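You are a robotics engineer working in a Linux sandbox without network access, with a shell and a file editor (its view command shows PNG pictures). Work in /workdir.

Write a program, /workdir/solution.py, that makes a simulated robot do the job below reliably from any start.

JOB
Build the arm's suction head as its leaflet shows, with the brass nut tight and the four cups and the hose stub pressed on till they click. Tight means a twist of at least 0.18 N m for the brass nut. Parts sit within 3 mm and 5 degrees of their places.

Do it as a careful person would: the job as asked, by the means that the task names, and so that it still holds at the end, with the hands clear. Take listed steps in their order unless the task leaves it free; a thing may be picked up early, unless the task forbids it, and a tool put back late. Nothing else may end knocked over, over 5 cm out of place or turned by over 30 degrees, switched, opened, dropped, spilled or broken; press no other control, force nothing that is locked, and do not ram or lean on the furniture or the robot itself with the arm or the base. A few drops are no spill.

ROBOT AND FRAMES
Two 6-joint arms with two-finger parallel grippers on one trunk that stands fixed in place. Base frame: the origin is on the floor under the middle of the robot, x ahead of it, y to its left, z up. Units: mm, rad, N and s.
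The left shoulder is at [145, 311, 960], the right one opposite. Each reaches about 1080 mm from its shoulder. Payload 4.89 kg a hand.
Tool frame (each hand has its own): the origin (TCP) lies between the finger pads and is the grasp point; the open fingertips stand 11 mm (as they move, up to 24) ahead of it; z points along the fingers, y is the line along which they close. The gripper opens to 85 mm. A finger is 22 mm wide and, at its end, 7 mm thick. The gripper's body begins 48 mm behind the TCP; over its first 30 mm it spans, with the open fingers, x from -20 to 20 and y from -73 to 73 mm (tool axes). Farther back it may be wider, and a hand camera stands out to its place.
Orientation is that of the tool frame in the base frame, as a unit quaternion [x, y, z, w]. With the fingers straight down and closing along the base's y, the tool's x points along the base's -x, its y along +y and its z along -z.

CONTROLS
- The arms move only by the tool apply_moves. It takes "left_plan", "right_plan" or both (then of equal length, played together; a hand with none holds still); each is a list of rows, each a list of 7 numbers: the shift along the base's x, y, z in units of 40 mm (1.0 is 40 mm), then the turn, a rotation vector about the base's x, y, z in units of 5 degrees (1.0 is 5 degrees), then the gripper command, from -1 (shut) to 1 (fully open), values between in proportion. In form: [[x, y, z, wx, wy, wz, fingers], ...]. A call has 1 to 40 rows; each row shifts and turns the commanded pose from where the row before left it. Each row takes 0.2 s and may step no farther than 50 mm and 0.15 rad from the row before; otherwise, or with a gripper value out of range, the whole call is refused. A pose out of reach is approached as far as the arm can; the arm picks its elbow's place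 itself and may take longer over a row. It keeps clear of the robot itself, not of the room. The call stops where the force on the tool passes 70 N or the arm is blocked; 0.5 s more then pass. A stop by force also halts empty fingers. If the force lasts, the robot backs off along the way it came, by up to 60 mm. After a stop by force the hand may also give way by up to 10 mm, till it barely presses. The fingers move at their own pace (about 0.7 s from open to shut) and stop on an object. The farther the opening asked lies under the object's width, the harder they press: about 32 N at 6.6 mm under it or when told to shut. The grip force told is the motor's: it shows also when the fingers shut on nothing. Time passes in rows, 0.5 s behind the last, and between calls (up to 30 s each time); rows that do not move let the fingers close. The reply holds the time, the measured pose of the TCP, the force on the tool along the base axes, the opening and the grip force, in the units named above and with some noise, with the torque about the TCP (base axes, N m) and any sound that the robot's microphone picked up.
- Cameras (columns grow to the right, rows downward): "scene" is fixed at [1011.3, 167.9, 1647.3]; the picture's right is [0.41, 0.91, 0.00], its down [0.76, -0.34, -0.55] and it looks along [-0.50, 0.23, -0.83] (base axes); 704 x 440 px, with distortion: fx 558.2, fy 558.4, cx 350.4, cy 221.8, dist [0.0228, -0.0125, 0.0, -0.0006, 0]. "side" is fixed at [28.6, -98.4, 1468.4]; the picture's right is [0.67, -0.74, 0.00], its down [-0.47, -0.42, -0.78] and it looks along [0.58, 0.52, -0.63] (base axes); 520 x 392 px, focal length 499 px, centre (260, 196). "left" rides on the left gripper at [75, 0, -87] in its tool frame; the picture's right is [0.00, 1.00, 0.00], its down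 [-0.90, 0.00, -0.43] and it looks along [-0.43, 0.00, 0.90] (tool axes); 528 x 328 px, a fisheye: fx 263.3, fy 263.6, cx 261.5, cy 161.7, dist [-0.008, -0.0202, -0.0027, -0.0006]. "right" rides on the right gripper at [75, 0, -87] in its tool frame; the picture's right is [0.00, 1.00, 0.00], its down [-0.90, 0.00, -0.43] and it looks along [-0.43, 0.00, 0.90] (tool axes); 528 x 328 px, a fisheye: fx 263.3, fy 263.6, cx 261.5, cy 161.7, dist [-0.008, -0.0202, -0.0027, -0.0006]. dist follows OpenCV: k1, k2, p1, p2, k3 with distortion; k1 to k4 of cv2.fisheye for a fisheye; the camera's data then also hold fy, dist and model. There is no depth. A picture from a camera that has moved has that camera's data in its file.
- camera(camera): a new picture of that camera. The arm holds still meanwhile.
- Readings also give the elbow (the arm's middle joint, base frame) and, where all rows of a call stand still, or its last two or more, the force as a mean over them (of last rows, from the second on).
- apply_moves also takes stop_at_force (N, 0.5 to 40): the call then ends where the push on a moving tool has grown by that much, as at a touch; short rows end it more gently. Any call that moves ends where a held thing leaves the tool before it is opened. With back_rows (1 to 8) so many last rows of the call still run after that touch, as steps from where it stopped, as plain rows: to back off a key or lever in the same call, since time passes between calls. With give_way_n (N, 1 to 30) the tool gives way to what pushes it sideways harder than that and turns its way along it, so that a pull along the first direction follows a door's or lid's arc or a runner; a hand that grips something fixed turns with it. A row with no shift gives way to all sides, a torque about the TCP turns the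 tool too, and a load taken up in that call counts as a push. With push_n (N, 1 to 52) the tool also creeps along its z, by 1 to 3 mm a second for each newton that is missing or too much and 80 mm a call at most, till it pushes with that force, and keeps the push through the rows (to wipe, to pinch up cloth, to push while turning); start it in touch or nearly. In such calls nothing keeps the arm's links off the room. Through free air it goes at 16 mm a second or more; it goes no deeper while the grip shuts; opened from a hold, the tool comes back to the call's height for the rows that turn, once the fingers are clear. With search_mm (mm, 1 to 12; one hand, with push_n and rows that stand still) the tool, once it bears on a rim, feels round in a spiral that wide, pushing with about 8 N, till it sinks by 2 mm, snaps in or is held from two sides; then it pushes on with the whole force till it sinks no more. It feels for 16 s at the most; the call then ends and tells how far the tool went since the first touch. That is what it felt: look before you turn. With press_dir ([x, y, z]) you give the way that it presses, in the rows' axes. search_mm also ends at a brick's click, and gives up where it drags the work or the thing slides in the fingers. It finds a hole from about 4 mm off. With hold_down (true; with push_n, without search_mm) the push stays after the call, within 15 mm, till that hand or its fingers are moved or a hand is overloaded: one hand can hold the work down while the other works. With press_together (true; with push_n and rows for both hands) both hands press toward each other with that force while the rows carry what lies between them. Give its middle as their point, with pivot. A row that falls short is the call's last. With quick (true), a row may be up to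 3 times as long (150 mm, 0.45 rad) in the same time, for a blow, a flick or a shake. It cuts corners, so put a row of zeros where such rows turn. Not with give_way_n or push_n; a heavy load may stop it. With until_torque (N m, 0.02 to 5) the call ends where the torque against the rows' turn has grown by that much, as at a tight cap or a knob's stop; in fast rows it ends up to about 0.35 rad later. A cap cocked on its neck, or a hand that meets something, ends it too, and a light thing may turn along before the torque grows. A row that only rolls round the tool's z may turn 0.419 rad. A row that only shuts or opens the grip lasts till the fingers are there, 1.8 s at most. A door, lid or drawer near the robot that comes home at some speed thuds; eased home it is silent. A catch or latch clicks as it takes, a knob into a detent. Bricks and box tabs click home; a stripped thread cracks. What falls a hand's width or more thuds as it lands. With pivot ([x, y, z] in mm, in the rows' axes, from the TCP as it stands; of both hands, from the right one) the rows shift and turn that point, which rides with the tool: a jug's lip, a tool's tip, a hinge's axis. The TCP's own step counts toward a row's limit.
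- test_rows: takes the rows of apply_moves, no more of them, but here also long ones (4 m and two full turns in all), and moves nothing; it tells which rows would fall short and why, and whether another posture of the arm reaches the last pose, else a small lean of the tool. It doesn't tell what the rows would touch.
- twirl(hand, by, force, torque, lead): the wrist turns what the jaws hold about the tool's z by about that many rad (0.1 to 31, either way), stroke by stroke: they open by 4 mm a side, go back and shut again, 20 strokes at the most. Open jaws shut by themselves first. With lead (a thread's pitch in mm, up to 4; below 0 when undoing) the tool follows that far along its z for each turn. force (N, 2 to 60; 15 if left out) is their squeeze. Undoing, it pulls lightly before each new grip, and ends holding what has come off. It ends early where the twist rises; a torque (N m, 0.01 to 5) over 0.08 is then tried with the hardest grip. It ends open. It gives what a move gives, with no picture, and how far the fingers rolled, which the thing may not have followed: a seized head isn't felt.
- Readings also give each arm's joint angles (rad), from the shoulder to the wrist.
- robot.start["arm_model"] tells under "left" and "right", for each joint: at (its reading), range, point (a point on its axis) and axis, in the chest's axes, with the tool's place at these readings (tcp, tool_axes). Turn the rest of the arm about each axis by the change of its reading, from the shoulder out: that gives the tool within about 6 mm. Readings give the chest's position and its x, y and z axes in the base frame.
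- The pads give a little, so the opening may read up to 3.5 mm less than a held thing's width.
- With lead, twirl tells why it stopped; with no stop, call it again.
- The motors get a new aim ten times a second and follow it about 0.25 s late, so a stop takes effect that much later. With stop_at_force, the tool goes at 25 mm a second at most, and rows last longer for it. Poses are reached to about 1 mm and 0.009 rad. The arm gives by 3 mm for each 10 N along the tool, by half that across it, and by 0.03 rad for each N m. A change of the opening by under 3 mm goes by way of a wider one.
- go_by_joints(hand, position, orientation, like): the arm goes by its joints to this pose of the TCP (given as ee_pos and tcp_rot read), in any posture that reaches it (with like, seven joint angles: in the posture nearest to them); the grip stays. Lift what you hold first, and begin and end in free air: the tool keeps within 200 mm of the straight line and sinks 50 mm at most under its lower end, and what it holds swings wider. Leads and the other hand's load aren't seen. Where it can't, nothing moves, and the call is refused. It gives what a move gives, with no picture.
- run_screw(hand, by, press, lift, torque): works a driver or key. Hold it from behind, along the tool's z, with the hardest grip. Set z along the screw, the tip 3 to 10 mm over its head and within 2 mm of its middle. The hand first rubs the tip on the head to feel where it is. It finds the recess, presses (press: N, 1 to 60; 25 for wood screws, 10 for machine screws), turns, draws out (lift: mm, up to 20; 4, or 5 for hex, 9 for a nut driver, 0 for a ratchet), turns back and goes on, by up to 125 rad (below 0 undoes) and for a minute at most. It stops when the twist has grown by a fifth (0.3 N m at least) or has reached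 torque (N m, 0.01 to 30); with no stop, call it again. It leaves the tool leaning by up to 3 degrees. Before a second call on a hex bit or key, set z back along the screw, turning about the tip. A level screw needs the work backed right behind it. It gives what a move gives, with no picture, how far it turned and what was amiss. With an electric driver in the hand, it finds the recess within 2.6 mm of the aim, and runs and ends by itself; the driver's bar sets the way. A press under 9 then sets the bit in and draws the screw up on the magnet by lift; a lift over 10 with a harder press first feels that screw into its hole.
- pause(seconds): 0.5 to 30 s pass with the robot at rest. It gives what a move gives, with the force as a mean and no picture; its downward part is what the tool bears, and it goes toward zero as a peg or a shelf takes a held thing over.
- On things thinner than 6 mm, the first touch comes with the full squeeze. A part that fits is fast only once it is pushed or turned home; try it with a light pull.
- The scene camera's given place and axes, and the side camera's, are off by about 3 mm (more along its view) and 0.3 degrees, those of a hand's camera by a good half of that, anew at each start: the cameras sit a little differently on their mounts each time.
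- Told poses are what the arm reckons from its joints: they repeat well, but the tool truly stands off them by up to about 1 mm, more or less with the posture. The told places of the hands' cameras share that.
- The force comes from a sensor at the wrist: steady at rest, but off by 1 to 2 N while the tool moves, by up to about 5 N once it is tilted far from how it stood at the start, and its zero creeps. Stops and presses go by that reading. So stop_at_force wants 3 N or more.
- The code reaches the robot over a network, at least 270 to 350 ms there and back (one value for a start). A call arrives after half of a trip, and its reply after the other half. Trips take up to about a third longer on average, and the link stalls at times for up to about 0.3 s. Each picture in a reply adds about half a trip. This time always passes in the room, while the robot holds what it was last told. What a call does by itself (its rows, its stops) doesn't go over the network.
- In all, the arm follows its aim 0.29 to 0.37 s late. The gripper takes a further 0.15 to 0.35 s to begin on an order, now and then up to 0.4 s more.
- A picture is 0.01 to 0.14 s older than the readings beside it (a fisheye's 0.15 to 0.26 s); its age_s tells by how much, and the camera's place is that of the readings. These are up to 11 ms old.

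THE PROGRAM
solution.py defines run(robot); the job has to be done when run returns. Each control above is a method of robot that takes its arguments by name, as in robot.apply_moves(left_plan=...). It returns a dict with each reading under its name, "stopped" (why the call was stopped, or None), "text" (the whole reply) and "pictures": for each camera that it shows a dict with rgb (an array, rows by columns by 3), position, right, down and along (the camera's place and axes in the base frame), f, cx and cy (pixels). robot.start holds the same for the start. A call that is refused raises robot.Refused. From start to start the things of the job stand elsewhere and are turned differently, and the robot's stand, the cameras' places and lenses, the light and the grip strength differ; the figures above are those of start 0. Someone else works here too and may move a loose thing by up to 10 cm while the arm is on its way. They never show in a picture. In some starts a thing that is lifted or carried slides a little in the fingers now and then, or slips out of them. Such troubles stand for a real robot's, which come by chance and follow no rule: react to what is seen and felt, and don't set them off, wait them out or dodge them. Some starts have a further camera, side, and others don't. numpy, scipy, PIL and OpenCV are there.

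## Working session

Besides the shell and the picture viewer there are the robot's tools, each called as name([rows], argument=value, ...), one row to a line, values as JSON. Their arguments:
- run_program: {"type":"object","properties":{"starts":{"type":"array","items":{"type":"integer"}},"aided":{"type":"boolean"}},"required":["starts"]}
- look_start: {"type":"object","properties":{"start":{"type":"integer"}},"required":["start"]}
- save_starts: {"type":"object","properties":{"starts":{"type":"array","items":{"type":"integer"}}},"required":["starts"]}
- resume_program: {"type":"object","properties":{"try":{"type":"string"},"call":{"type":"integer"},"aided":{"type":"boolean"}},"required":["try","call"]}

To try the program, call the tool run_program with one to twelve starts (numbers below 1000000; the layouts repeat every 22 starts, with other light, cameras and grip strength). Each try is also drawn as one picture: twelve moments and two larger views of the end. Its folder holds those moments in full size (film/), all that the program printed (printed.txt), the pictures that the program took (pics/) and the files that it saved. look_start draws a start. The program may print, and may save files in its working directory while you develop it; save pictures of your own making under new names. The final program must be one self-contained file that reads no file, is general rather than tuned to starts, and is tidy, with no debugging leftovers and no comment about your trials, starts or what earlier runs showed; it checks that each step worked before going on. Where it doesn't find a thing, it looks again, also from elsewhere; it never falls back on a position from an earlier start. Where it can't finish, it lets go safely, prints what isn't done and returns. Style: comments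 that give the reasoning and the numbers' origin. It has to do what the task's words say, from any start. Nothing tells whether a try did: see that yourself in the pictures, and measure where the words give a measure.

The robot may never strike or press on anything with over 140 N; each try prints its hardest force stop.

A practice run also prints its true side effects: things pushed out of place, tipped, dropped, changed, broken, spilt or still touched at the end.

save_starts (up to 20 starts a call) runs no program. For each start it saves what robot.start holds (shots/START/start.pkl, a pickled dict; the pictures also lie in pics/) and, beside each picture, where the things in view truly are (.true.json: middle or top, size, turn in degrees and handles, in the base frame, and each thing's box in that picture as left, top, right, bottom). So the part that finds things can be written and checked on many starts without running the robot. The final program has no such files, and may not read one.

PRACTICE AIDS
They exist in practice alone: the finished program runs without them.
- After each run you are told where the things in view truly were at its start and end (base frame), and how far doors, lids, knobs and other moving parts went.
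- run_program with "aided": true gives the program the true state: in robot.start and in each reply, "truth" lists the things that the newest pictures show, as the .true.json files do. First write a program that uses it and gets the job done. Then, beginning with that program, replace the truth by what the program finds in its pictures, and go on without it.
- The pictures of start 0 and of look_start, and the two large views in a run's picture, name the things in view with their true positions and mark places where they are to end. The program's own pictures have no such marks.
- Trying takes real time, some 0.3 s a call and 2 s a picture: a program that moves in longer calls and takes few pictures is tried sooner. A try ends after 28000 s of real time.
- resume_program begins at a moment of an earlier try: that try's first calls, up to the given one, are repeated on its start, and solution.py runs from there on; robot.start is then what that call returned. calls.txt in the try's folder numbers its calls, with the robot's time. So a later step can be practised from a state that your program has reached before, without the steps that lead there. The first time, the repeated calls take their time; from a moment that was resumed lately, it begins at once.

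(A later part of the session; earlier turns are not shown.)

run_program(starts=[0,1,3,5,8,12], aided=true)

```text
start 0: the program ran to its end; ended at 521 s after 272 calls; force stops 0; side effects: none; picture: runs/024_start0/film.png
truly, at the start (base frame, mm): head body middle [522.0, 460.0, 787.0], turned 92.0 degrees; impeller middle [703.0, 461.0, 754.0], turned 33.0 degrees; pleated filter middle [791.0, 464.0, 752.0], turned -141.0 degrees; seal ring middle [413.0, 452.0, 744.0], turned 1.0 degrees; filter cover middle [685.0, 586.0, 754.0], turned 51.0 degrees; nozzle cross middle [316.0, 596.0, 750.0], turned -95.0 degrees; light ring middle [629.0, 352.0, 745.0], turned 165.0 degrees; brass nut middle [787.0, 375.0, 747.0], turned 80.0 degrees; suction cup middle [495.0, 351.0, 754.0], turned 9.0 degrees; suction cup middle [324.0, 381.0, 754.0], turned -80.0 degrees; suction cup middle [758.0, 593.0, 754.0], turned -58.0 degrees; suction cup middle [576.0, 577.0, 754.0], turned -73.0 degrees; hose stub middle [796.0, 663.0, 764.0], turned -29.0 degrees
truly, at the end (base frame, mm): head body middle [528.0, 459.0, 787.0], turned 73.0 degrees; impeller middle [524.0, 446.0, 764.0], turned 77.0 degrees; pleated filter middle [524.0, 446.0, 790.0], turned -158.0 degrees; seal ring middle [525.0, 446.0, 774.0], turned -11.0 degrees; filter cover middle [524.0, 446.0, 792.0], turned 64.0 degrees; nozzle cross middle [525.0, 446.0, 816.0], turned -105.0 degrees; light ring middle [524.0, 446.0, 819.0], turned 135.0 degrees; brass nut middle [524.0, 446.0, 833.0], turned 84.0 degrees; suction cup middle [483.0, 457.0, 828.0], turned -51.0 degrees; suction cup middle [536.0, 488.0, 828.0], turned -57.0 degrees; suction cup middle [566.0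, 435.0, 828.0], turned -149.0 degrees; suction cup middle [514.0, 404.0, 829.0], turned 42.0 degrees; hose stub middle [541.0, 502.0, 774.0], turned -69.0 degrees
Trying again: the head is not to be seen.
The suction head is built.

start 1: the program ran to its end; ended at 335 s after 207 calls; force stops 2, the hardest at 80 N; side effects: head light is still touched; head nut is still touched; picture: runs/024_start1/film.png
truly, at the start (base frame, mm): head body middle [933.0, -125.0, 787.0], turned 46.0 degrees; impeller middle [472.0, -15.0, 754.0], turned -138.0 degrees; pleated filter middle [636.0, -233.0, 752.0], turned 82.0 degrees; seal ring middle [720.0, -184.0, 744.0], turned 146.0 degrees; filter cover middle [705.0, 21.0, 754.0], turned -109.0 degrees; nozzle cross middle [665.0, 166.0, 750.0], turned -157.0 degrees; light ring middle [757.0, -273.0, 745.0], turned 120.0 degrees; brass nut middle [819.0, -184.0, 747.0], turned 118.0 degrees; suction cup middle [569.0, 6.0, 754.0], turned -53.0 degrees; suction cup middle [808.0, -355.0, 754.0], turned 162.0 degrees; suction cup middle [759.0, -73.0, 754.0], turned -10.0 degrees; suction cup middle [539.0, -153.0, 754.0], turned -12.0 degrees; hose stub middle [860.0, -2.0, 764.0], turned -67.0 degrees; suction head leaflet middle [959.0, 160.0, 873.0], turned -45.0 degrees
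truly, at the end (base frame, mm): head body middle [679.0, -236.0, 787.0], turned 166.0 degrees; impeller middle [691.0, -239.0, 764.0], turned -17.0 degrees; pleated filter middle [692.0, -239.0, 790.0], turned 166.0 degrees; seal ring middle [692.0, -239.0, 774.0], turned -127.0 degrees; filter cover middle [692.0, -239.0, 792.0], turned 13.0 degrees; nozzle cross middle [691.0, -240.0, 816.0], turned -101.0 degrees; light ring middle [691.0, -240.0, 819.0], turned -131.0 degrees; brass nut middle [692.0, -239.0, 840.0], turned 17.0 degrees; suction cup middle [569.0, 6.0, 754.0], turned -53.0 degrees; suction cup middle [808.0, -355.0, 754.0], turned 162.0 degrees; suction cup middle [759.0, -73.0, 754.0], turned -10.0 degrees; suction cup middle [539.0, -153.0, 754.0], turned -12.0 degrees; hose stub middle [635.0, -225.0, 775.0], turned 1.0 degrees; yellow heat sink middle [891.0, -328.0, 748.0], turned -45.0 degrees; red heat sink middle [942.0, -277.0, 748.0], turned -45.0 degrees; blue driver module middle [932.0, -369.0, 751.0], turned -45.0 degrees
Trying again: the brass nut does not run home.
Giving up: the right arm was stopped (stopped in row 2 (right hand): the force on the tool passed its limit at 70 N (the readings are from after the stop); the commanded pose is now the measured one). Not fitted: brass nut, suction cup, suction cup, suction cup, suction cup.
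Traceback (most recent call last):
  File "solution.py", line 1088, in persist
    return step(*args)
  File "solution.py", line 1058, in mount
    self.screw_on()
    ~~~~~~~~~~~~~^^
  File "solution.py", line 1045, in screw_on
    raise Trouble('the brass nut does not run home')
<run_path>.Trouble: the brass nut does not run home

During handling of the above exception, another exception occurred:

Traceback (most recent call last):
  File "solution.py", line 1105, in run
    job.build()
    ~~~~~~~~~^^
  File "solution.py", line 1099, in build
    self.persist(self.mount, part, at)
    ~~~~~~~~~~~~^^^^^^^^^^^^^^^^^^^^^^
  File "solution.py", line 1091, in persist
    self.free_hand()
    ~~~~~~~~~~~~~~^^
  File "solution.py", line 1080, in free_hand
    self.set_down()
    ~~~~~~~~~~~~~^^
  File "solution.py", line 890, in set_down
    arm.go(arm.pose.shifted((OVER_PARTS - 4 - load.pose.p[2]) * UP))
    ~~~~~~^^^^^^^^^^^^^^^^^^^^^^^^^^^^^^^^^^^^^^^^^^^^^^^^^^^^^^^^^^
  File "solution.py", line 668, in go
    raise Trouble(f'the {self.name} arm was stopped ({stopped})')
<run_path>.Trouble: the right arm was stopped (stopped in row 2 (right hand): the force on the tool passed its limit at 70 N (the readings are from after the stop); the commanded pose is now the measured one)

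During handling of the above exception, another exception occurred:

Traceback (most recent call last):
  File "solution.py", line 1149, in run
    _run(Spy(robot))
    ~~~~^^^^^^^^^^^^
  File "solution.py", line 1109, in run
    job.free_hand()
    ~~~~~~~~~~~~~^^
  File "solution.py", line 1080, in free_hand
    self.set_down()
    ~~~~~~~~~~~~~^^
  File "solution.py", line 890, in set_down
    arm.go(arm.pose.shifted((OVER_PARTS - 4 - load.pose.p[2]) * UP))
    ~~~~~~^^^^^^^^^^^^^^^^^^^^^^^^^^^^^^^^^^^^^^^^^^^^^^^^^^^^^^^^^^
  File "solution.py", line 668, in go
    raise Trouble(f'the {self.name} arm was stopped ({stopped})')
<run_path>.Trouble: the right arm was stopped (stopped in row 1 (right hand): the force on the tool passed its limit at 80 N (the readings are from after the stop); the commanded pose is now the measured one)

start 3: the program ran to its end; ended at 500 s after 254 calls; force stops 2, the hardest at 73 N; side effects: head light is still touched; head nut is still touched; picture: runs/024_start3/film.png
truly, at the start (base frame, mm): head body middle [791.0, -62.0, 787.0], turned 22.0 degrees; impeller middle [734.0, 48.0, 754.0], turned 83.0 degrees; pleated filter middle [800.0, 147.0, 752.0], turned 30.0 degrees; seal ring middle [568.0, 85.0, 744.0], turned -131.0 degrees; filter cover middle [520.0, -15.0, 754.0], turned 86.0 degrees; nozzle cross middle [676.0, 222.0, 750.0], turned -158.0 degrees; light ring middle [994.0, -4.0, 745.0], turned -126.0 degrees; brass nut middle [770.0, -222.0, 747.0], turned -127.0 degrees; suction cup middle [663.0, 20.0, 754.0], turned 147.0 degrees; suction cup middle [626.0, 130.0, 754.0], turned -70.0 degrees; suction cup middle [647.0, -188.0, 754.0], turned 29.0 degrees; suction cup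 middle [943.0, -87.0, 754.0], turned 150.0 degrees; hose stub middle [884.0, -134.0, 764.0], turned -24.0 degrees; yellow heat sink middle [891.0, -258.0, 748.0], turned -45.0 degrees; blue driver module middle [932.0, -299.0, 751.0], turned -45.0 degrees; red heat sink middle [942.0, -207.0, 748.0], turned -45.0 degrees
truly, at the end (base frame, mm): head body middle [797.0, -228.0, 787.0], turned 116.0 degrees; impeller middle [802.0, -240.0, 764.0], turned -174.0 degrees; pleated filter middle [802.0, -240.0, 790.0], turned 176.0 degrees; seal ring middle [803.0, -240.0, 774.0], turned -125.0 degrees; filter cover middle [802.0, -240.0, 792.0], turned -173.0 degrees; nozzle cross middle [802.0, -240.0, 816.0], turned -61.0 degrees; light ring middle [803.0, -240.0, 819.0], turned 56.0 degrees; brass nut middle [803.0, -240.0, 840.0], turned -172.0 degrees; suction cup middle [663.0, 20.0, 754.0], turned 147.0 degrees; suction cup middle [626.0, 130.0, 754.0], turned -70.0 degrees; suction cup middle [647.0, -188.0, 754.0], turned 29.0 degrees; suction cup middle [943.0, -87.0, 754.0], turned 150.0 degrees; hose stub middle [777.0, -188.0, 775.0], turned 109.0 degrees; yellow heat sink middle [891.0, -258.0, 748.0], turned -45.0 degrees; blue driver module middle [932.0, -299.0, 751.0], turned -45.0 degrees; red heat sink middle [942.0, -207.0, 748.0], turned -45.0 degrees
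ose is now the measured one).
Trying again: the brass nut does not run home.
Giving up: the right arm was stopped (stopped in row 2 (right hand): the force on the tool passed its limit at 70 N (the readings are from after the stop); the commanded pose is now the measured one). Not fitted: brass nut, suction cup, suction cup, suction cup, suction cup.
Traceback (most recent call last):
  File "solution.py", line 1088, in persist
    return step(*args)
  File "solution.py", line 1058, in mount
    self.screw_on()
    ~~~~~~~~~~~~~^^
  File "solution.py", line 1045, in screw_on
    raise Trouble('the brass nut does not run home')
<run_path>.Trouble: the brass nut does not run home

During handling of the above exception, another exception occurred:

Traceback (most recent call last):
  File "solution.py", line 1105, in run
    job.build()
    ~~~~~~~~~^^
  File "solution.py", line 1099, in build
    self.persist(self.mount, part, at)
    ~~~~~~~~~~~~^^^^^^^^^^^^^^^^^^^^^^
  File "solution.py", line 1091, in persist
    self.free_hand()
    ~~~~~~~~~~~~~~^^
  File "solution.py", line 1080, in free_hand
    self.set_down()
    ~~~~~~~~~~~~~^^
  File "solution.py", line 890, in set_down
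    arm.go(arm.pose.shifted((OVER_PARTS - 4 - load.pose.p[2]) * UP))
    ~~~~~~^^^^^^^^^^^^^^^^^^^^^^^^^^^^^^^^^^^^^^^^^^^^^^^^^^^^^^^^^^
  File "solution.py", line 668, in go
    raise Trouble(f'the {self.name} arm was stopped ({stopped})')
<run_path>.Trouble: the right arm was stopped (stopped in row 2 (right hand): the force on the tool passed its limit at 70 N (the readings are from after the stop); the commanded pose is now the measured one)

During handling of the above exception, another exception occurred:

Traceback (most recent call last):
  File "solution.py", line 1149, in run
    _run(Spy(robot))
    ~~~~^^^^^^^^^^^^
  File "solution.py", line 1109, in run
    job.free_hand()
    ~~~~~~~~~~~~~^^
  File "solution.py", line 1080, in free_hand
    self.set_down()
    ~~~~~~~~~~~~~^^
  File "solution.py", line 890, in set_down
    arm.go(arm.pose.shifted((OVER_PARTS - 4 - load.pose.p[2]) * UP))
    ~~~~~~^^^^^^^^^^^^^^^^^^^^^^^^^^^^^^^^^^^^^^^^^^^^^^^^^^^^^^^^^^
  File "solution.py", line 668, in go
    raise Trouble(f'the {self.name} arm was stopped ({stopped})')
<run_path>.Trouble: the right arm was stopped (stopped in row 1 (right hand): the force on the tool passed its limit at 73 N (the readings are from after the stop); the commanded pose is now the measured one)

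start 5: the program ran to its end; ended at 488 s after 122 calls; force stops 0; side effects: none; picture: runs/024_start5/film.png
truly, at the start (base frame, mm): head body middle [848.0, 12.0, 787.0], turned -86.0 degrees; impeller middle [775.0, 168.0, 754.0], turned -73.0 degrees; pleated filter middle [900.0, 121.0, 752.0], turned -128.0 degrees; seal ring middle [528.0, 167.0, 744.0], turned 26.0 degrees; filter cover middle [713.0, -56.0, 754.0], turned 96.0 degrees; nozzle cross middle [671.0, 295.0, 750.0], turned 40.0 degrees; light ring middle [611.0, -27.0, 745.0], turned 83.0 degrees; brass nut middle [892.0, -97.0, 747.0], turned -59.0 degrees; suction cup middle [793.0, -97.0, 754.0], turned -94.0 degrees; suction cup middle [629.0, 59.0, 754.0], turned -153.0 degrees; suction cup middle [624.0, 166.0, 754.0], turned -32.0 degrees; suction cup middle [808.0, 232.0, 754.0], turned 13.0 degrees; hose stub middle [967.0, -17.0, 764.0], turned 135.0 degrees; suction head leaflet middle [959.0, 302.0, 873.0], turned -45.0 degrees; yellow heat sink middle [891.0, -187.0, 748.0], turned -45.0 degrees
truly, at the end (base frame, mm): head body middle [848.0, 12.0, 787.0], turned -86.0 degrees; impeller middle [775.0, 168.0, 754.0], turned -73.0 degrees; pleated filter middle [900.0, 121.0, 752.0], turned -128.0 degrees; seal ring middle [528.0, 167.0, 744.0], turned 26.0 degrees; filter cover middle [713.0, -56.0, 754.0], turned 96.0 degrees; nozzle cross middle [671.0, 295.0, 750.0], turned 40.0 degrees; light ring middle [611.0, -27.0, 745.0], turned 83.0 degrees; brass nut middle [892.0, -97.0, 747.0], turned -59.0 degrees; suction cup middle [793.0, -97.0, 754.0], turned -94.0 degrees; suction cup middle [629.0, 59.0, 754.0], turned -153.0 degrees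; suction cup middle [624.0, 166.0, 754.0], turned -32.0 degrees; suction cup middle [808.0, 232.0, 754.0], turned 13.0 degrees; hose stub middle [967.0, -17.0, 764.0], turned 135.0 degrees
truly, parts that move: kettle switch turns from 0 (shut) to 14 (open) degrees: 0 at the start, 0 to 0 on the way, 0 at the end
Trying again: the right arm was stopped (stopped in row 18 (left hand): the arm was blocked (arm near the other arm); the commanded pose is now the measured one).
Trying again: the head body could not be found.
Trying again: the head body could not be found.
Giving up: the head body could not be found. Not fitted: head body, hose stub, impeller, seal ring, pleated filter, filter cover, nozzle cross, light ring, brass nut, suction cup, suction cup, suction cup, suction cup.

start 8: the program ran to its end; ended at 140 s after 51 calls; force stops 0; side effects: none; picture: runs/024_start8/film.png
truly, at the start (base frame, mm): head body middle [631.0, -285.0, 787.0], turned -87.0 degrees; impeller middle [731.0, -418.0, 754.0], turned -52.0 degrees; pleated filter middle [657.0, -39.0, 752.0], turned -87.0 degrees; seal ring middle [450.0, -63.0, 744.0], turned -145.0 degrees; filter cover middle [550.0, -5.0, 754.0], turned 117.0 degrees; nozzle cross middle [637.0, 85.0, 750.0], turned -43.0 degrees; light ring middle [854.0, -110.0, 745.0], turned 148.0 degrees; brass nut middle [786.0, -134.0, 747.0], turned 36.0 degrees; suction cup middle [721.0, -85.0, 754.0], turned -112.0 degrees; suction cup middle [593.0, -119.0, 754.0], turned -139.0 degrees; suction cup middle [644.0, -125.0, 754.0], turned 119.0 degrees; suction cup middle [469.0, -250.0, 754.0], turned 93.0 degrees; hose stub middle [955.0, -198.0, 764.0], turned 109.0 degrees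; suction head leaflet middle [840.0, 136.0, 873.0], turned -48.0 degrees
truly, at the end (base frame, mm): head body middle [631.0, -285.0, 787.0], turned -87.0 degrees; impeller middle [731.0, -418.0, 754.0], turned -52.0 degrees; pleated filter middle [657.0, -39.0, 752.0], turned -87.0 degrees; seal ring middle [450.0, -63.0, 744.0], turned -145.0 degrees; filter cover middle [550.0, -5.0, 754.0], turned 117.0 degrees; nozzle cross middle [637.0, 85.0, 750.0], turned -43.0 degrees; light ring middle [854.0, -110.0, 745.0], turned 148.0 degrees; brass nut middle [786.0, -134.0, 747.0], turned 36.0 degrees; suction cup middle [721.0, -85.0, 754.0], turned -112.0 degrees; suction cup middle [593.0, -119.0, 754.0], turned -139.0 degrees; suction cup middle [644.0, -125.0, 754.0], turned 119.0 degrees; suction cup middle [469.0, -250.0, 754.0], turned 93.0 degrees; hose stub middle [955.0, -198.0, 764.0], turned 109.0 degrees
Trying again: the pictures of the head body do not agree.
Trying again: the head body is nowhere to be seen.
Trying again: the head body is nowhere to be seen.
Giving up: the head body is nowhere to be seen. Not fitted: hose stub, impeller, seal ring, pleated filter, filter cover, nozzle cross, light ring, brass nut, suction cup, suction cup, suction cup, suction cup.

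start 12: the program ran to its end; ended at 415 s after 205 calls; force stops 0; side effects: none; picture: runs/024_start12/film.png
truly, at the start (base frame, mm): head body middle [677.0, 556.0, 787.0], turned -96.0 degrees; impeller middle [482.0, 446.0, 754.0], turned 62.0 degrees; pleated filter middle [478.0, 574.0, 752.0], turned -113.0 degrees; seal ring middle [368.0, 427.0, 744.0], turned -128.0 degrees; filter cover middle [568.0, 407.0, 754.0], turned -179.0 degrees; nozzle cross middle [374.0, 614.0, 750.0], turned -101.0 degrees; light ring middle [793.0, 602.0, 745.0], turned 113.0 degrees; brass nut middle [718.0, 395.0, 747.0], turned -60.0 degrees; suction cup middle [770.0, 358.0, 754.0], turned 134.0 degrees; suction cup middle [616.0, 288.0, 754.0], turned -48.0 degrees; suction cup middle [631.0, 431.0, 754.0], turned -115.0 degrees; suction cup middle [542.0, 616.0, 754.0], turned -21.0 degrees; hose stub middle [782.0, 520.0, 764.0], turned 68.0 degrees; suction head leaflet middle [712.0, 779.0, 873.0], turned 1.0 degrees
truly, at the end (base frame, mm): head body middle [673.0, 558.0, 787.0], turned -119.0 degrees; impeller middle [679.0, 570.0, 764.0], turned 85.0 degrees; pleated filter middle [680.0, 570.0, 790.0], turned -135.0 degrees; seal ring middle [680.0, 570.0, 774.0], turned -145.0 degrees; filter cover middle [680.0, 570.0, 792.0], turned -170.0 degrees; nozzle cross middle [680.0, 570.0, 816.0], turned -118.0 degrees; light ring middle [679.0, 570.0, 819.0], turned 92.0 degrees; brass nut middle [680.0, 570.0, 833.0], turned -56.0 degrees; suction cup middle [770.0, 358.0, 754.0], turned 134.0 degrees; suction cup middle [616.0, 288.0, 754.0], turned -48.0 degrees; suction cup middle [631.0, 431.0, 754.0], turned -115.0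 degrees; suction cup middle [542.0, 616.0, 754.0], turned -21.0 degrees; hose stub middle [652.0, 520.0, 774.0], turned 24.0 degrees
Trying again: the head is not to be seen.
Trying again: the brass nut is nowhere to be seen.
Trying again: the brass nut is nowhere to be seen.
Giving up: the brass nut is nowhere to be seen. Not fitted: suction cup, suction cup, suction cup, suction cup.
```

```bash
cd /workdir; cut -c1-260 runs/024_start0/log.txt | head -330
```

```text
    builder left [('impeller', array([702., 462.])), ('pleated filter', array([790., 466.])), ('filter cover', array([682., 590.])), ('suction cup', array([756., 598.])), ('brass nut', array([786., 378.])), ('suction cup', array([490., 354.])), ('suction cup',
    plan head body left 0.0 room 15.0 distance 458.98
#1 t=9 r n=13  p=[379.7, -480.0, 1059.6] y=145 F=[0.2, -0.1, 0.1] T=0.0 w=85.2 
#2 t=12 l n=10  p=[517.7, 450.2, 877.5] y=180 F=[0.0, -0.3, -0.2] T=0.0 w=24.0 
#3 shot 0 left 
    seen head body 0.85 [527.05 447.12 740.  ] yaw 92.1 tilt 0.0 share 0.99/137
#4 shot 1 scene 
#5 t=16 l n=5  p=[526.0, 447.8, 879.3] y=-160 F=[-0.2, -0.4, 0.4] T=-0.01 w=24.0 
#6 shot 2 left 
#7 t=18 l n=5  p=[526.5, 447.7, 940.2] y=-160 F=[0.4, -0.5, -0.3] T=0.0 w=24.0 
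#8 shot 3 left 
#9 t=24 l n=19  p=[526.6, 448.0, 880.3] y=-45 F=[0.0, 0.0, 0.3] T=0.01 w=24.0 
#10 shot 4 left 
#11 t=26 l n=4  p=[487.1, 486.8, 880.4] y=-46 F=[0.0, -0.2, 0.2] T=-0.02 w=24.0 
#12 shot 5 left 
#13 t=34 l n=31  p=[522.1, 394.4, 880.6] y=85 F=[-0.1, -0.1, 0.4] T=-0.01 w=24.0 
#14 shot 6 left 
#15 t=37 l n=6  p=[527.6, 467.5, 939.6] y=85 F=[0.4, -0.4, 0.1] T=-0.03 w=24.0 
#16 shot 7 left 
    calibrated [524.84 446.47 740.  ] yaw 92.0 tilt 0.0 share 0.96/856 [-7.2040e-01 -1.8267e+00 -1.5069e+00 -0.0000e+00  5.0000e-04  5.0000e-04]
    ===== hose stub
    plan hose stub left 0.0 room 15.0 distance 776.02
#17 t=41 l n=12  p=[794.6, 666.5, 877.3] y=135 F=[-0.2, -0.1, 0.4] T=0.0 w=36.0 
#18 shot 8 left 
    seen hose stub 0.53 [798.03 663.09 740.  ] yaw 0.0 tilt 0.0 share 0.99/83
#19 t=43 l n=2  p=[796.6, 663.4, 823.0] y=135 F=[0.4, -0.2, 0.6] T=0.0 w=36.0 
#20 t=45 l n=4 {'stop_at_force': 5} p=[796.2, 664.1, 791.3] y=135 F=[0.2, -0.4, 0.4] T=0.0 w=36.0 
#21 t=47 l n=2  p=[796.2, 664.1, 791.5] y=135 F=[0.1, -0.4, 2.6] T=0.01 w=18.4 
#22 shot 9 left 
    gripped [798.11 662.86 740.  ] yaw -0.0 tilt 0.0 share 0.88/75
    room 15.0
#23 t=51 l n=13  p=[521.5, 505.3, 902.8] y=114 F=[0.4, 0.0, 0.5] T=-0.01 w=18.4 
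#24 shot 10 left ['hose stub [521.0, 505.0, 876.0] -50.0']
    head head body [524.54 446.85 740.  ] yaw 92.2 tilt 0.0 share 0.67/132
#25 t=53 l n=4  p=[520.5, 506.3, 821.0] y=114 F=[0.1, -0.5, -0.2] T=-0.02 w=18.4 
#26 shot 11 left ['hose stub [520.0, 506.0, 794.0] -50.0']
    held [522.12 504.75 769.08] yaw -20.3 tilt 0.4 share 0.86/76 [ 0.03 -0.08  0.  ]
    head head body [524.3  446.77 740.  ] yaw 91.9 tilt 0.0 share 0.98/53
    shift [ 0.21 -0.03 -0.  ] turn 0.0 tilt 0.38
#27 t=55 l n=1  p=[520.6, 506.6, 814.9] y=114 F=[0.0, -0.3, 0.1] T=0.0 w=18.4 
#28 t=57 l n=3 {'stop_at_force': 6.0} p=[520.7, 506.3, 809.4] y=114 F=[0.9, 0.2, -0.2] T=0.01 w=18.4 stopped in row 3 (left hand): the force on the tool changed by as much as was asked
    gap 7.48
#29 t=58 l n=2 {'stop_at_force': 6.0} p=[520.6, 506.2, 801.0] y=114 F=[0.5, -0.9, 0.9] T=0.0 w=18.4 heard: snap stopped in row 2 (left hand): the force on the tool changed by as much as was asked
    gap -0.92
#30 t=60 l n=2  p=[520.6, 506.2, 801.0] y=114 F=[0.4, -0.1, 0.4] T=-0.01 w=28.3 
#31 t=62 l n=5  p=[520.4, 506.2, 877.5] y=114 F=[0.2, -0.2, -0.4] T=0.0 w=28.3 
#32 shot 12 left 
    head head body [524.29 446.99 740.  ] yaw 92.2 tilt 0.0 share 0.91/85
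    placed [522.01 504.95 750.74] yaw -20.0 tilt 0.3 share 0.81/83 [-0.01  0.    0.74]
    ===== impeller
    plan impeller left 0.0 room 15.0 distance 643.37
#33 t=65 l n=7  p=[700.9, 463.0, 877.0] y=120 F=[-0.2, -0.2, 0.3] T=0.0 w=32.4 
#34 shot 13 left 
    seen impeller 0.97 [705.52 460.43 740.  ] yaw -0.0 tilt 0.0 share 0.94/47
#35 t=67 l n=2  p=[704.9, 461.6, 802.6] y=120 F=[-0.1, -0.1, 0.4] T=0.0 w=32.4 
#36 t=69 l n=3 {'stop_at_force': 5} p=[704.5, 460.6, 781.1] y=120 F=[0.4, -0.1, 0.6] T=0.0 w=32.4 
#37 t=71 l n=2  p=[704.5, 460.6, 781.2] y=120 F=[0.4, -0.5, 1.3] T=-0.02 w=16.1 
#38 shot 14 left 
    gripped [705.49 460.44 740.  ] yaw -0.0 tilt 0.0 share 0.91/43
    room 0.76
#39 t=75 l n=13  p=[523.2, 446.6, 892.7] y=-178 F=[0.4, 0.0, 0.3] T=0.0 w=16.1 
#40 t=77 l n=3  p=[523.8, 447.6, 884.3] y=-178 F=[0.0, -0.3, 0.7] T=0.01 w=16.1 
#41 shot 15 left ['impeller [522.0, 447.0, 858.0] 96.0']
    held [524.34 446.92 843.4 ] yaw 62.1 tilt 0.3 share 0.77/44 [-0.07  0.08 -0.  ]
    head head body [524.61 446.95 740.  ] yaw 92.2 tilt 0.0 share 0.99/73
    shift [ 0.27 -0.06 -0.  ] turn 0.0 tilt 0.22
#42 t=78 l n=1  p=[523.9, 447.8, 877.8] y=-178 F=[0.5, -0.3, 0.4] T=-0.01 w=16.1 
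#43 t=83 l n=12 {'stop_at_force': 6.0} p=[524.5, 447.8, 790.7] y=-178 F=[0.2, 0.0, 0.8] T=-0.02 w=16.1 stopped in row 12 (left hand): the force on the tool changed by as much as was asked
    gap -0.2
#44 t=85 l n=2  p=[524.4, 447.6, 791.4] y=-177 F=[0.2, -0.1, 1.3] T=0.0 w=19.2 
#45 t=87 l n=5  p=[524.1, 447.5, 876.2] y=-177 F=[0.3, -0.4, -0.1] T=-0.03 w=19.9 
#46 shot 16 left 
    head head body [525.32 446.82 740.  ] yaw 92.5 tilt 0.0 share 1.00/94
    placed [525.32 446.82 750.82] yaw 62.4 tilt 0.2 share 0.85/33 [ 0.   -0.    0.82]
    ===== seal ring
    plan seal ring left 30.0 room 15.0 distance 359.14
#47 t=90 l n=6  p=[412.4, 483.7, 877.3] y=180 F=[-0.5, -1.6, 0.7] T=-0.11 w=19.9 
#48 shot 17 left 
    seen seal ring 0.6 [414.44 451.83 740.  ] yaw -0.0 tilt 0.0 share 0.76/144
#49 t=92 l n=3  p=[419.4, 478.6, 784.0] y=180 F=[-0.1, -1.4, 1.6] T=-0.1 w=19.9 
#50 t=94 l n=2 {'stop_at_force': 5} p=[419.3, 480.2, 769.2] y=180 F=[-0.6, -1.8, 1.2] T=-0.1 w=19.9 
#51 t=96 l n=2  p=[419.2, 480.3, 769.1] y=180 F=[0.0, -1.3, 1.5] T=-0.09 w=4.3 
#52 shot 18 left 
    gripped [416.59 452.15 740.  ] yaw -0.0 tilt 0.0 share 0.92/60
    room -6.44
#53 t=99 l n=8  p=[527.0, 474.4, 880.6] y=-178 F=[-0.4, -1.4, 1.0] T=-0.09 w=4.3 
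#54 shot 19 left ['seal ring [524.0, 447.0, 856.0] 8.0']
    head head body [524.69 446.66 740.  ] yaw 92.3 tilt 0.0 share 0.81/99
#55 t=101 l n=4  p=[526.0, 475.6, 815.3] y=-178 F=[0.0, -1.2, 1.0] T=-0.1 w=4.3 
#56 shot 20 left ['seal ring [523.0, 448.0, 790.0] 8.0']
    held [524.43 447.22 786.12] yaw 2.4 tilt 0.2 share 0.68/60 [0.04 0.01 0.  ]
    head head body [524.47 446.89 740.  ] yaw 92.4 tilt 0.0 share 0.91/54
    shift [ 0.07 -0.41 -0.  ] turn 0.0 tilt 0.2
#57 t=103 l n=1  p=[526.4, 475.6, 810.1] y=-178 F=[0.5, -1.6, 4.1] T=-0.08 w=4.3 
#58 t=104 l n=2 {'stop_at_force': 6.0} p=[526.0, 474.7, 801.4] y=-178 F=[0.2, -2.4, 0.5] T=-0.14 w=4.3 stopped in row 2 (left hand): the force on the tool changed by as much as was asked
    gap 2.25
#59 t=106 l n=2  p=[526.0, 474.7, 801.6] y=-178 F=[-0.2, -1.4, 0.9] T=-0.1 w=12.0 
#60 t=108 l n=5  p=[525.8, 475.1, 877.4] y=-178 F=[-0.6, -1.4, 0.8] T=-0.11 w=12.0 
#61 shot 21 left 
    head head body [524.2 446.4 740. ] yaw 91.7 tilt 0.0 share 0.86/117
    placed [524.31 446.64 771.42] yaw 1.8 tilt 1.6 share 0.99/106 [0.12 0.25 1.42]
    ===== pleated filter
    plan pleated filter left 0.0 room 15.0 distance 731.45
#62 t=112 l n=8  p=[789.4, 466.4, 877.2] y=-173 F=[0.4, -0.5, 0.1] T=-0.02 w=56.4 
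#63 shot 22 left 
    seen pleated filter 0.97 [793.24 463.13 740.  ] yaw 0.0 tilt 0.0 share 0.89/107
#64 t=114 l n=2  p=[791.9, 464.5, 797.0] y=-173 F=[0.2, -0.3, 0.8] T=0.0 w=56.4 
#65 t=116 l n=4 {'stop_at_force': 5} p=[792.5, 463.2, 770.7] y=-173 F=[0.1, 0.0, 0.3] T=0.0 w=56.4 
#66 t=118 l n=2  p=[792.5, 463.2, 770.8] y=-172 F=[0.2, 0.2, 0.7] T=0.0 w=39.6 
#67 shot 23 left 
    gripped [793.58 462.58 740.  ] yaw 0.0 tilt 0.0 share 0.79/112
    room 9.36
#68 t=122 l n=11  p=[522.8, 446.8, 883.0] y=-171 F=[0.3, 0.3, -0.2] T=-0.02 w=39.6 
#69 t=124 l n=3  p=[523.6, 447.8, 873.4] y=-171 F=[0.3, -0.2, 0.7] T=0.0 w=39.6 
#70 shot 24 left ['pleated filter [523.0, 447.0, 855.0] -139.0']
    held [524.75 446.84 842.73] yaw 2.0 tilt 0.4 share 0.62/112 [0.17 0.15 0.  ]
    head head body [524.51 446.48 740.  ] yaw 91.8 tilt 0.0 share 1.00/62
    shift [-0.28 -0.37 -0.  ] turn 0.0 tilt 0.34
#71 t=125 l n=1  p=[523.3, 447.0, 868.1] y=-171 F=[-0.1, 0.1, 0.4] T=0.0 w=39.6 
#72 t=129 l n=9 {'stop_at_force': 6.0} p=[523.8, 447.1, 808.6] y=-171 F=[0.4, 0.2, 1.2] T=0.01 w=39.6 stopped in row 9 (left hand): the force on the tool changed by as much as was asked
    gap -0.07
#73 t=131 l n=2  p=[523.8, 447.1, 808.6] y=-171 F=[-0.1, 0.4, 0.3] T=0.01 w=48.4 
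#74 t=133 l n=5  p=[523.2, 446.9, 876.5] y=-171 F=[0.0, 0.2, 0.2] T=-0.01 w=48.4 
#75 shot 25 left 
    head head body [524.56 446.17 740.  ] yaw 91.8 tilt 0.0 share 1.00/66
    placed [524.43 446.23 778.21] yaw 2.0 tilt 1.1 share 0.66/94 [-0.13  0.06  0.21]
    ===== filter cover
    plan filter cover left 0.0 room 15.0 distance 644.81
#76 t=136 l n=7  p=[680.8, 591.2, 876.9] y=-173 F=[0.1, 0.0, 0.1] T=-0.01 w=72.5 
#77 shot 26 left 
    seen filter cover 0.97 [686.54 585.78 740.  ] yaw -0.0 tilt 0.0 share 0.92/104
#78 t=138 l n=2  p=[685.4, 586.5, 798.3] y=-173 F=[0.0, -0.4, 0.4] T=-0.01 w=72.5 
#79 t=140 l n=4 {'stop_at_force': 5} p=[685.7, 586.9, 768.3] y=-173 F=[0.2, -0.1, 0.8] T=-0.01 w=72.5 
#80 t=143 l n=2  p=[685.7, 586.9, 768.6] y=-173 F=[-0.1, -0.1, 0.3] T=-0.01 w=55.9 
#81 shot 27 left 
    gripped [686.85 586.43 740.  ] yaw 0.0 tilt 0.0 share 0.74/108
    room 10.31
#82 t=146 l n=10  p=[523.9, 446.4, 879.9] y=-141 F=[-0.1, 0.3, 0.0] T=-0.02 w=55.9 
#83 t=148 l n=3  p=[524.1, 446.5, 871.7] y=-141 F=[0.2, 0.4, 0.6] T=0.01 w=55.9 
#84 shot 28 left ['filter cover [523.0, 446.0, 857.0] 83.0']
    held [525.28 445.97 843.09] yaw 31.8 tilt 0.3 share 0.68/108 [-0.05  0.02  0.  ]
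    head head body [524.39 446.12 740.  ] yaw 92.0 tilt 0.0 share 0.96/67
    shift [-0.84  0.1  -0.  ] turn 0.0 tilt 0.16
#85 t=150 l n=1  p=[523.1, 447.1, 865.5] y=-141 F=[0.1, 0.6, 0.3] T=-0.01 w=55.9 
#86 t=153 l n=8 {'stop_at_force': 6.0} p=[523.4, 446.8, 806.3] y=-141 F=[0.5, 0.3, 1.4] T=-0.01 w=55.9 stopped in row 8 (left hand): the force on the tool changed by as much as was asked
    gap -0.31
#87 t=155 l n=2  p=[523.4, 446.8, 806.3] y=-141 F=[0.1, -0.2, 1.0] T=-0.01 w=64.0 
#88 t=157 l n=5  p=[522.8, 446.4, 876.9] y=-141 F=[0.1, -0.3, 0.0] T=-0.03 w=64.0 
#89 shot 29 left 
    head head body [524.62 445.91 740.  ] yaw 91.6 tilt 0.0 share 0.94/65
    placed [524.52 445.8  777.51] yaw 31.3 tilt 0.1 share 0.95/100 [-0.1  -0.11 -0.49]
    ===== nozzle cross
    plan nozzle cross left 0.0 room 15.0 distance 309.23
#90 t=160 l n=8  p=[308.9, 603.0, 877.0] y=-142 F=[0.0, -0.1, 0.4] T=-0.03 w=40.0 
#91 shot 30 left 
    seen nozzle cross 0.86 [317.6  596.01 740.  ] yaw 84.8 tilt 0.0 share 0.89/225
#92 t=163 l n=2  p=[316.3, 596.5, 793.6] y=-143 F=[0.1, -0.1, 1.0] T=-0.01 w=40.0 
#93 t=164 l n=3 {'stop_at_force': 5} p=[316.6, 596.9, 774.6] y=-143 F=[0.2, 0.0, 0.6] T=0.0 w=40.0 
#94 t=166 l n=2  p=[316.6, 596.9, 774.6] y=-143 F=[0.2, -0.2, 0.4] T=-0.01 w=23.2 
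#95 shot 31 left 
    gripped [317.75 596.22 740.  ] yaw 84.9 tilt 0.0 share 0.78/138
    room 11.09
#96 t=170 l n=11  p=[523.4, 446.4, 886.1] y=-134 F=[-0.1, 0.3, -0.7] T=-0.03 w=23.2 
#97 t=172 l n=3  p=[523.3, 446.6, 878.0] y=-134 F=[0.0, 0.2, -0.3] T=0.0 w=23.2 
#98 shot 32 left ['nozzle cross [523.0, 446.0, 853.0] -87.0']
    held [524.66 445.81 843.  ] yaw 93.4 tilt 0.2 share 0.80/138 [-0.01  0.09  0.  ]
    head head body [524.26 445.78 740.  ] yaw 91.7 tilt 0.0 share 1.00/31
    shift [-0.45 -0.13 -0.  ] turn 0.33 tilt 0.07
#99 t=174 l n=1  p=[523.6, 446.6, 871.9] y=-134 F=[0.6, 0.3, 0.2] T=0.01 w=23.2 
#100 t=176 l n=5 {'stop_at_force': 6.0} p=[523.4, 446.7, 840.7] y=-134 F=[0.1, 0.2, 1.4] T=0.02 w=23.2 stopped in row 5 (left hand): the force on the tool changed by as much as was asked
    gap -0.3
#101 t=178 l n=2  p=[523.4, 446.7, 840.7] y=-134 F=[0.1, 0.0, 0.6] T=0.0 w=31.6 
#102 t=180 l n=4  p=[523.5, 446.7, 877.7] y=-134 F=[0.1, 0.4, 0.3] T=0.0 w=31.6 
#103 shot 33 left 
    head nozzle cross [524.45 445.68 806.  ] yaw 93.9 tilt 0.0 share 0.82/173
    placed [524.27 445.65 806.37] yaw 94.1 tilt 0.6 share 0.81/176 [-0.18 -0.03  0.37]
    body [524.13 445.84 740.  ] yaw 91.8 tilt 0.0 share 1.00/22 91.79
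    ===== light ring
    plan light ring left 0.0 room 15.0 distance 569.84
#104 t=182 l n=6  p=[624.6, 354.9, 876.4] y=-135 F=[0.2, -0.3, 0.8] T=0.0 w=66.5 
#105 shot 34 left 
    seen light ring 0.9 [631.62 351.92 740.  ] yaw 0.0 tilt 0.0 share 0.87/137
#106 t=185 l n=3  p=[630.2, 353.1, 781.8] y=-135 F=[0.0, -0.2, 0.4] T=-0.01 w=66.5 
#107 t=186 l n=3 {'stop_at_force': 5} p=[630.4, 353.0, 763.8] y=-135 F=[-0.1, 0.0, 1.0] T=-0.01 w=66.5 
#108 t=189 l n=2  p=[630.5, 353.0, 763.8] y=-135 F=[0.6, 0.1, 0.7] T=-0.01 w=49.6 
#109 shot 35 left 
    gripped [631.54 352.13 740.  ] yaw -14.9 tilt 0.0 share 0.81/143
    room 4.28
#110 t=192 l n=9  p=[523.4, 446.2, 877.1] y=-147 F=[0.6, -0.1, 0.3] T=-0.01 w=49.6 
#111 shot 36 left ['light ring [522.0, 445.0, 859.0] 154.0']
    head nozzle cross [524.75 445.82 806.  ] yaw 94.0 tilt 0.0 share 0.90/93
#112 t=195 l n=3  p=[524.1, 447.5, 858.4] y=-146 F=[0.3, 0.1, 0.5] T=-0.01 w=49.6 
#113 shot 37 left ['light ring [523.0, 446.0, 840.0] 154.0']
    held [524.98 446.54 834.76] yaw -25.9 tilt 0.1 share 0.82/142 [0.08 0.02 0.  ]
    head nozzle cross [524.72 445.83 806.  ] yaw 93.9 tilt 0.0 share 0.77/95
    shift [-0.23 -0.73 -0.  ] turn -0.28 tilt 0.15
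#114 t=196 l n=1  p=[523.5, 446.3, 852.3] y=-147 F=[0.4, -0.2, 0.7] T=-0.01 w=49.6 
#115 t=198 l n=3 {'stop_at_force': 6.0} p=[523.5, 446.6, 837.4] y=-147 F=[0.7, 0.2, 1.4] T=0.01 w=49.6 stopped in row 3 (left hand): the force on the tool changed by as much as was asked
    gap -0.24
#116 t=200 l n=2  p=[523.5, 446.6, 837.4] y=-147 F=[0.3, 0.3, 0.8] T=0.01 w=58.3 
#117 t=202 l n=4  p=[523.4, 446.4, 876.8] y=-147 F=[-0.1, -0.2, 0.5] T=0.0 w=58.3 
#118 shot 38 left 
    head nozzle cross [524.6  445.63 806.  ] yaw 94.2 tilt 0.0 share 0.87/152
    placed [524.45 445.47 813.8 ] yaw -26.1 tilt 0.2 share 0.80/142 [-0.15 -0.16 -0.2 ]
    body [524.02 445.84 740.  ] yaw 92.1 tilt 0.0 share 0.96/28 92.03
    ===== brass nut
    plan brass nut left 0.0 room 15.0 distance 727.21
#119 t=205 l n=9  p=[785.8, 378.5, 877.1] y=-150 F=[-0.4, -0.2, 0.6] T=-0.01 w=44.4 
#120 shot 39 left 
    seen brass nut 0.98 [789.31 374.79 740.  ] yaw -0.0 tilt 0.0 share 0.93/88
#121 t=207 l n=2  p=[788.2, 375.4, 788.5] y=-150 F=[-0.2, 0.4, 0.7] T=-0.01 w=44.4 
#122 t=209 l n=3 {'stop_at_force': 5} p=[788.4, 375.8, 769.6] y=-150 F=[0.5, 0.8, 0.9] T=0.0 w=44.4 
#123 t=211 l n=2  p=[788.4, 375.8, 769.7] y=-150 F=[0.1, -0.1, 0.8] T=0.0 w=28.3 
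#124 shot 40 left 
    gripped [789.45 375.23 740.  ] yaw 0.0 tilt 0.0 share 0.88/91
    room 6.74
#125 t=215 l n=12  p=[524.1, 446.7, 881.7] y=-153 F=[0.3, -0.1, -0.4] T=-0.02 w=28.3 
#126 t=216 l n=3  p=[522.8, 446.3, 873.3] y=-153 F=[0.5, -0.5, 0.3] T=-0.02 w=28.3 
#127 shot 41 left ['brass nut [522.0, 445.0, 851.0] 76.0']
    held [524.05 445.53 843.62] yaw -3.3 tilt 0.3 share 0.93/91 [-0.04 -0.02  0.  ]
    head nozzle cross [524.5  445.63 806.  ] yaw 94.0 tilt 0.0 share 0.91/95
    shift [ 0.43  0.03 -0.  ] turn 0.0 tilt 0.24
#128 t=218 l n=1  p=[523.9, 445.9, 866.0] y=-153 F=[0.5, -0.1, 0.1] T=0.0 w=28.3 
#129 t=220 l n=2 {'stop_at_force': 6.0} p=[524.2, 446.2, 862.2] y=-153 F=[0.8, 0.0, 1.0] T=0.02 w=28.3 stopped in row 2 (left hand): the force on the tool changed by as much as was asked
    gap 6.52
#130 t=222 l n=8 {'push_n': 8, 'until_torque': 0.08} p=[523.0, 445.9, 861.3] y=31 F=[-1.0, 0.3, 5.8] T=0.05 w=28.1 
    turned 3.06
#131 t=225 l n=2  p=[523.0, 446.0, 861.3] y=31 F=[0.1, 0.0, 0.5] T=0.0 w=37.2 
#132 t=229 l n=16  p=[523.8, 446.2, 862.7] y=9 F=[0.1, -0.1, 0.3] T=0.0 w=37.2 
#133 t=231 l n=2  p=[523.7, 446.3, 862.8] y=9 F=[0.0, 0.8, 0.6] T=-0.03 w=28.3 
#134 t=236 l n=15 {'push_n': 8, 'until_torque': 0.08} p=[523.9, 446.2, 860.9] y=31 F=[-1.1, -0.4, 8.2] T=0.02 w=28.1 
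    turned 8.96
#135 t=238 l n=2  p=[523.9, 446.2, 860.9] y=31 F=[0.1, -0.3, 0.6] T=0.0 w=37.2 
#136 t=242 l n=16  p=[523.7, 446.4, 860.9] y=10 F=[-0.3, 0.1, 0.8] T=-0.02 w=37.2 
#137 t=244 l n=2  p=[523.8, 446.3, 861.1] y=10 F=[0.2, -1.1, 0.5] T=-0.01 w=28.8 
#138 t=250 l n=15 {'push_n': 8, 'until_torque': 0.08} p=[523.7, 446.3, 859.4] y=31 F=[-2.0, -0.5, 8.6] T=0.03 w=28.8 
    turned 14.86
#139 t=252 l n=2  p=[523.7, 446.3, 859.4] y=31 F=[0.2, 0.4, 0.5] T=0.0 w=36.8 
#140 t=257 l n=16  p=[523.6, 446.6, 859.4] y=9 F=[0.0, 0.1, 0.6] T=0.0 w=36.8 
#141 t=259 l n=2  p=[523.5, 446.4, 859.5] y=9 F=[0.3, -0.7, 0.6] T=-0.01 w=28.8 
#142 t=264 l n=15 {'push_n': 8, 'until_torque': 0.08} p=[523.9, 446.1, 857.7] y=32 F=[-1.4, -0.3, 7.8] T=0.03 w=28.8 
    turned 20.75
#143 t=266 l n=2  p=[523.9, 446.1, 857.7] y=32 F=[0.2, 0.0, 0.8] T=-0.02 w=37.2 
#144 t=271 l n=16  p=[523.6, 446.5, 858.4] y=9 F=[1.2, 0.1, 0.0] T=-0.02 w=37.2 
#145 t=272 l n=2  p=[523.5, 446.4, 858.4] y=9 F=[0.3, -0.2, 0.3] T=-0.02 w=28.8 
#146 t=277 l n=15 {'push_n': 8, 'until_torque': 0.08} p=[523.7, 446.1, 856.7] y=31 F=[-2.0, -0.3, 7.6] T=0.04 w=28.3 
    turned 26.64
#147 t=280 l n=2  p=[523.7, 446.2, 856.7] y=31 F=[0.4, 0.0, 0.3] T=0.0 w=36.8 
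#148 t=284 l n=16  p=[523.6, 446.4, 857.2] y=10 F=[0.3, 0.1, 0.3] T=-0.02 w=36.8 
#149 t=286 l n=2  p=[523.6, 446.4, 857.2] y=9 F=[0.5, -0.5, 0.2] T=-0.05 w=28.3 
#150 t=291 l n=15 {'push_n': 8, 'until_torque': 0.08} p=[523.7, 446.3, 855.5] y=31 F=[-1.6, -0.5, 8.1] T=0.02 w=28.1 
    turned 32.55
#151 t=293 l n=2  p=[523.7, 446.3, 855.6] y=31 F=[0.8, 0.1, 0.6] T=-0.01 w=37.2 
#152 t=297 l n=16  p=[523.8, 446.5, 855.7] y=9 F=[0.2, 0.2, 0.6] T=-0.02 w=37.2 
#153 t=299 l n=2  p=[523.9, 446.6, 855.9] y=9 F=[0.1, -0.3, 0.8] T=-0.02 w=28.8 
#154 t=304 l n=15 {'push_n': 8, 'until_torque': 0.08} p=[524.5, 446.3, 853.8] y=73 F=[0.4, -0.3, 0.6] T=-0.06 w=28.1 stopped in row 14 (left hand): the torque grew by the amount asked
    turned 37.71
#155 t=306 l n=2  p=[524.6, 446.3, 853.8] y=74 F=[0.4, -0.1, 0.4] T=-0.01 w=37.2 
#156 t=307 l n=2  p=[524.8, 446.4, 855.7] y=86 F=[0.2, -0.1, 0.4] T=-0.02 w=37.2 
#157 t=309 l n=2  p=[524.6, 446.4, 855.7] y=85 F=[-0.9, -0.1, 0.1] T=0.0 w=28.8 
#158 t=310 l n=3 {'push_n': 18} p=[524.4, 446.3, 853.2] y=85 F=[-2.7, -0.3, 13.1] T=-0.04 w=28.8 
#159 t=313 l n=13 {'push_n': 18, 'until_torque': 0.28} p=[525.1, 446.8, 849.3] y=71 F=[0.5, 0.3, 1.1] T=-0.1 w=28.1 stopped in row 8 (left hand): the torque grew by the amount asked
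#160 t=315 l n=2  p=[525.1, 446.8, 849.3] y=71 F=[-0.1, -0.4, 0.8] T=-0.01 w=36.0 
#161 t=317 l n=4  p=[524.9, 447.0, 877.1] y=71 F=[0.3, 0.1, 0.3] T=0.0 w=36.0 
#162 shot 42 left 
    head nozzle cross [525.62 445.73 806.  ] yaw 94.2 tilt 0.0 share 0.25/91
#163 t=322 l n=21  p=[552.5, 457.2, 930.1] y=-160 F=[0.0, 0.1, 0.2] T=-0.01 w=36.0 
#164 shot 43 left 
    find head [520.49917529 441.63269047 740.        ] [526.55 445.74 740.  ] yaw 77.1 tilt 0.0 share 1.00/56
    head nozzle cross [526.19 445.71 806.  ] yaw 78.7 tilt 0.0 share 0.92/110
#165 shot 44 left 
    placed [526.1  445.72 827.53] yaw -154.0 tilt 1.1 share 0.89/72 [-0.08  0.01  1.53]
    body [526.54 445.75 740.  ] yaw 77.1 tilt 0.0 share 0.98/56 76.59
    ===== suction cup
    plan suction cup left 0.0 room 15.0 distance 258.52
#166 t=328 l n=10  p=[314.2, 384.7, 876.8] y=-157 F=[0.5, 0.0, 0.5] T=0.0 w=35.2 
#167 shot 45 left 
    seen suction cup 1.0 [325.86 380.65 740.  ] yaw -0.0 tilt 0.0 share 0.99/70
#168 t=330 l n=2  p=[325.0, 380.8, 803.7] y=-158 F=[0.5, 0.3, 0.2] T=-0.01 w=35.2 
#169 t=331 l n=4 {'stop_at_force': 5} p=[325.4, 381.3, 786.5] y=-158 F=[0.5, 0.1, 0.5] T=0.01 w=35.2 
#170 t=333 l n=2  p=[325.5, 381.3, 786.5] y=-158 F=[0.6, 0.0, 0.8] T=0.02 w=19.9 
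#171 shot 46 left 
    gripped [325.96 380.53 740.  ] yaw 0.0 tilt 0.0 share 0.92/59
    room 11.9
#172 t=337 l n=11  p=[534.1, 489.1, 897.8] y=-131 F=[-0.1, -0.5, -0.1] T=-0.01 w=19.9 
#173 shot 47 left ['suction cup [533.0, 488.0, 866.0] -54.0']
    head nozzle cross [526.02 445.85 806.  ] yaw 79.0 tilt 0.0 share 0.89/105
#174 t=339 l n=3  p=[533.8, 488.2, 879.3] y=-131 F=[0.4, -0.1, 0.5] T=-0.01 w=19.9 
#175 shot 48 left ['suction cup [533.0, 487.0, 847.0] -54.0']
    held [534.35 487.52 832.71] yaw 26.2 tilt 0.1 share 0.83/59 [ 0.04 -0.01 -0.  ]
    head nozzle cross [526.29 445.98 806.  ] yaw 79.0 tilt 0.0 share 0.87/98
    shift [ 0.13  0.61 -0.  ] turn 0.0 tilt 0.18
#176 t=341 l n=1  p=[534.4, 489.2, 872.4] y=-131 F=[0.5, 0.1, 0.7] T=0.0 w=19.9 
#177 t=343 l n=3 {'stop_at_force': 6.0} p=[534.0, 488.9, 864.4] y=-131 F=[0.0, 0.0, -3.3] T=0.0 w=19.9 stopped in row 3 (left hand): the force on the tool changed by as much as was asked
    gap 3.81
#178 t=344 l n=3 {'push_n': 12} p=[534.6, 489.5, 860.5] y=-131 F=[-1.5, 1.7, 11.5] T=-0.02 w=19.9 heard: snap
    gap -0.09
#179 t=347 l n=2  p=[534.5, 489.6, 860.5] y=-131 F=[0.0, 0.3, 0.5] T=-0.01 w=27.6 
#180 t=348 l n=4  p=[533.3, 489.5, 877.2] y=-131 F=[0.4, 0.0, 0.3] T=-0.01 w=27.6 
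#181 shot 49 left 
    head nozzle cross [526.66 446.62 806.  ] yaw 78.9 tilt 0.0 share 0.82/94
    placed [534.96 488.9  814.72] yaw 26.2 tilt 0.6 share 0.85/71 [0.03 0.08 0.72]
    ===== suction cup
    plan suction cup left 0.0 room 15.0 distance 435.04
#182 t=351 l n=6  p=[489.4, 354.4, 877.4] y=-135 F=[0.4, -0.1, 0.0] T=0.0 w=35.5 
#183 shot 50 left 
    seen suction cup 1.0 [497.62 351.18 740.  ] yaw -0.0 tilt 0.0 share 0.89/70
#184 t=353 l n=2  p=[496.1, 351.7, 803.1] y=-135 F=[0.1, 0.2, 0.7] T=0.01 w=35.5 
#185 t=356 l n=4 {'stop_at_force': 5} p=[497.0, 352.4, 773.9] y=-135 F=[0.6, 0.4, 0.5] T=-0.02 w=35.5 
#186 t=357 l n=2  p=[497.0, 352.3, 773.9] y=-135 F=[0.4, 0.0, 1.1] T=0.0 w=19.9 
#187 shot 51 left 
    gripped [497.66 351.46 740.  ] yaw 0.0 tilt 0.0 share 0.87/53
    room 7.42
#188 t=361 l n=12  p=[484.1, 455.4, 886.0] y=169 F=[0.6, -0.2, -0.2] T=-0.01 w=19.9 
#189 shot 52 left ['suction cup [483.0, 455.0, 867.0] -47.0']
    head nozzle cross [527.1  446.33 806.  ] yaw 78.7 tilt 0.0 share 0.98/47
#190 t=363 l n=3  p=[483.9, 455.2, 864.8] y=168 F=[0.4, 0.2, 0.2] T=0.0 w=19.9 
#191 shot 53 left ['suction cup [482.0, 455.0, 846.0] -47.0']
    held [484.43 454.91 831.34] yaw -56.2 tilt 0.3 share 0.81/53 [0.01 0.05 0.  ]
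    head nozzle cross [526.66 446.98 806.  ] yaw 79.4 tilt 0.0 share 0.84/25
    shift [ 0.04 -0.04 -0.  ] turn 0.0 tilt 0.41
#192 t=365 l n=1  p=[484.0, 455.4, 860.1] y=168 F=[0.6, 0.5, 0.5] T=0.01 w=19.9 
#193 t=367 l n=3 {'stop_at_force': 6.0} p=[484.1, 455.1, 851.5] y=168 F=[1.2, 0.3, -3.4] T=0.01 w=19.9 stopped in row 3 (left hand): the force on the tool changed by as much as was asked
    gap 4.04
#194 t=369 l n=3 {'push_n': 12} p=[484.1, 455.3, 847.6] y=168 F=[-4.3, -1.1, 13.6] T=0.0 w=19.9 heard: snap
    gap 0.14
#195 t=371 l n=2  p=[484.2, 455.4, 847.6] y=168 F=[0.4, 0.1, 0.2] T=0.0 w=27.1 
#196 t=373 l n=4  p=[484.0, 454.7, 876.6] y=168 F=[0.2, 0.2, 0.3] T=-0.02 w=27.1 
#197 shot 54 left 
    head nozzle cross [526.42 447.04 806.  ] yaw 79.3 tilt 0.0 share 0.79/24
```

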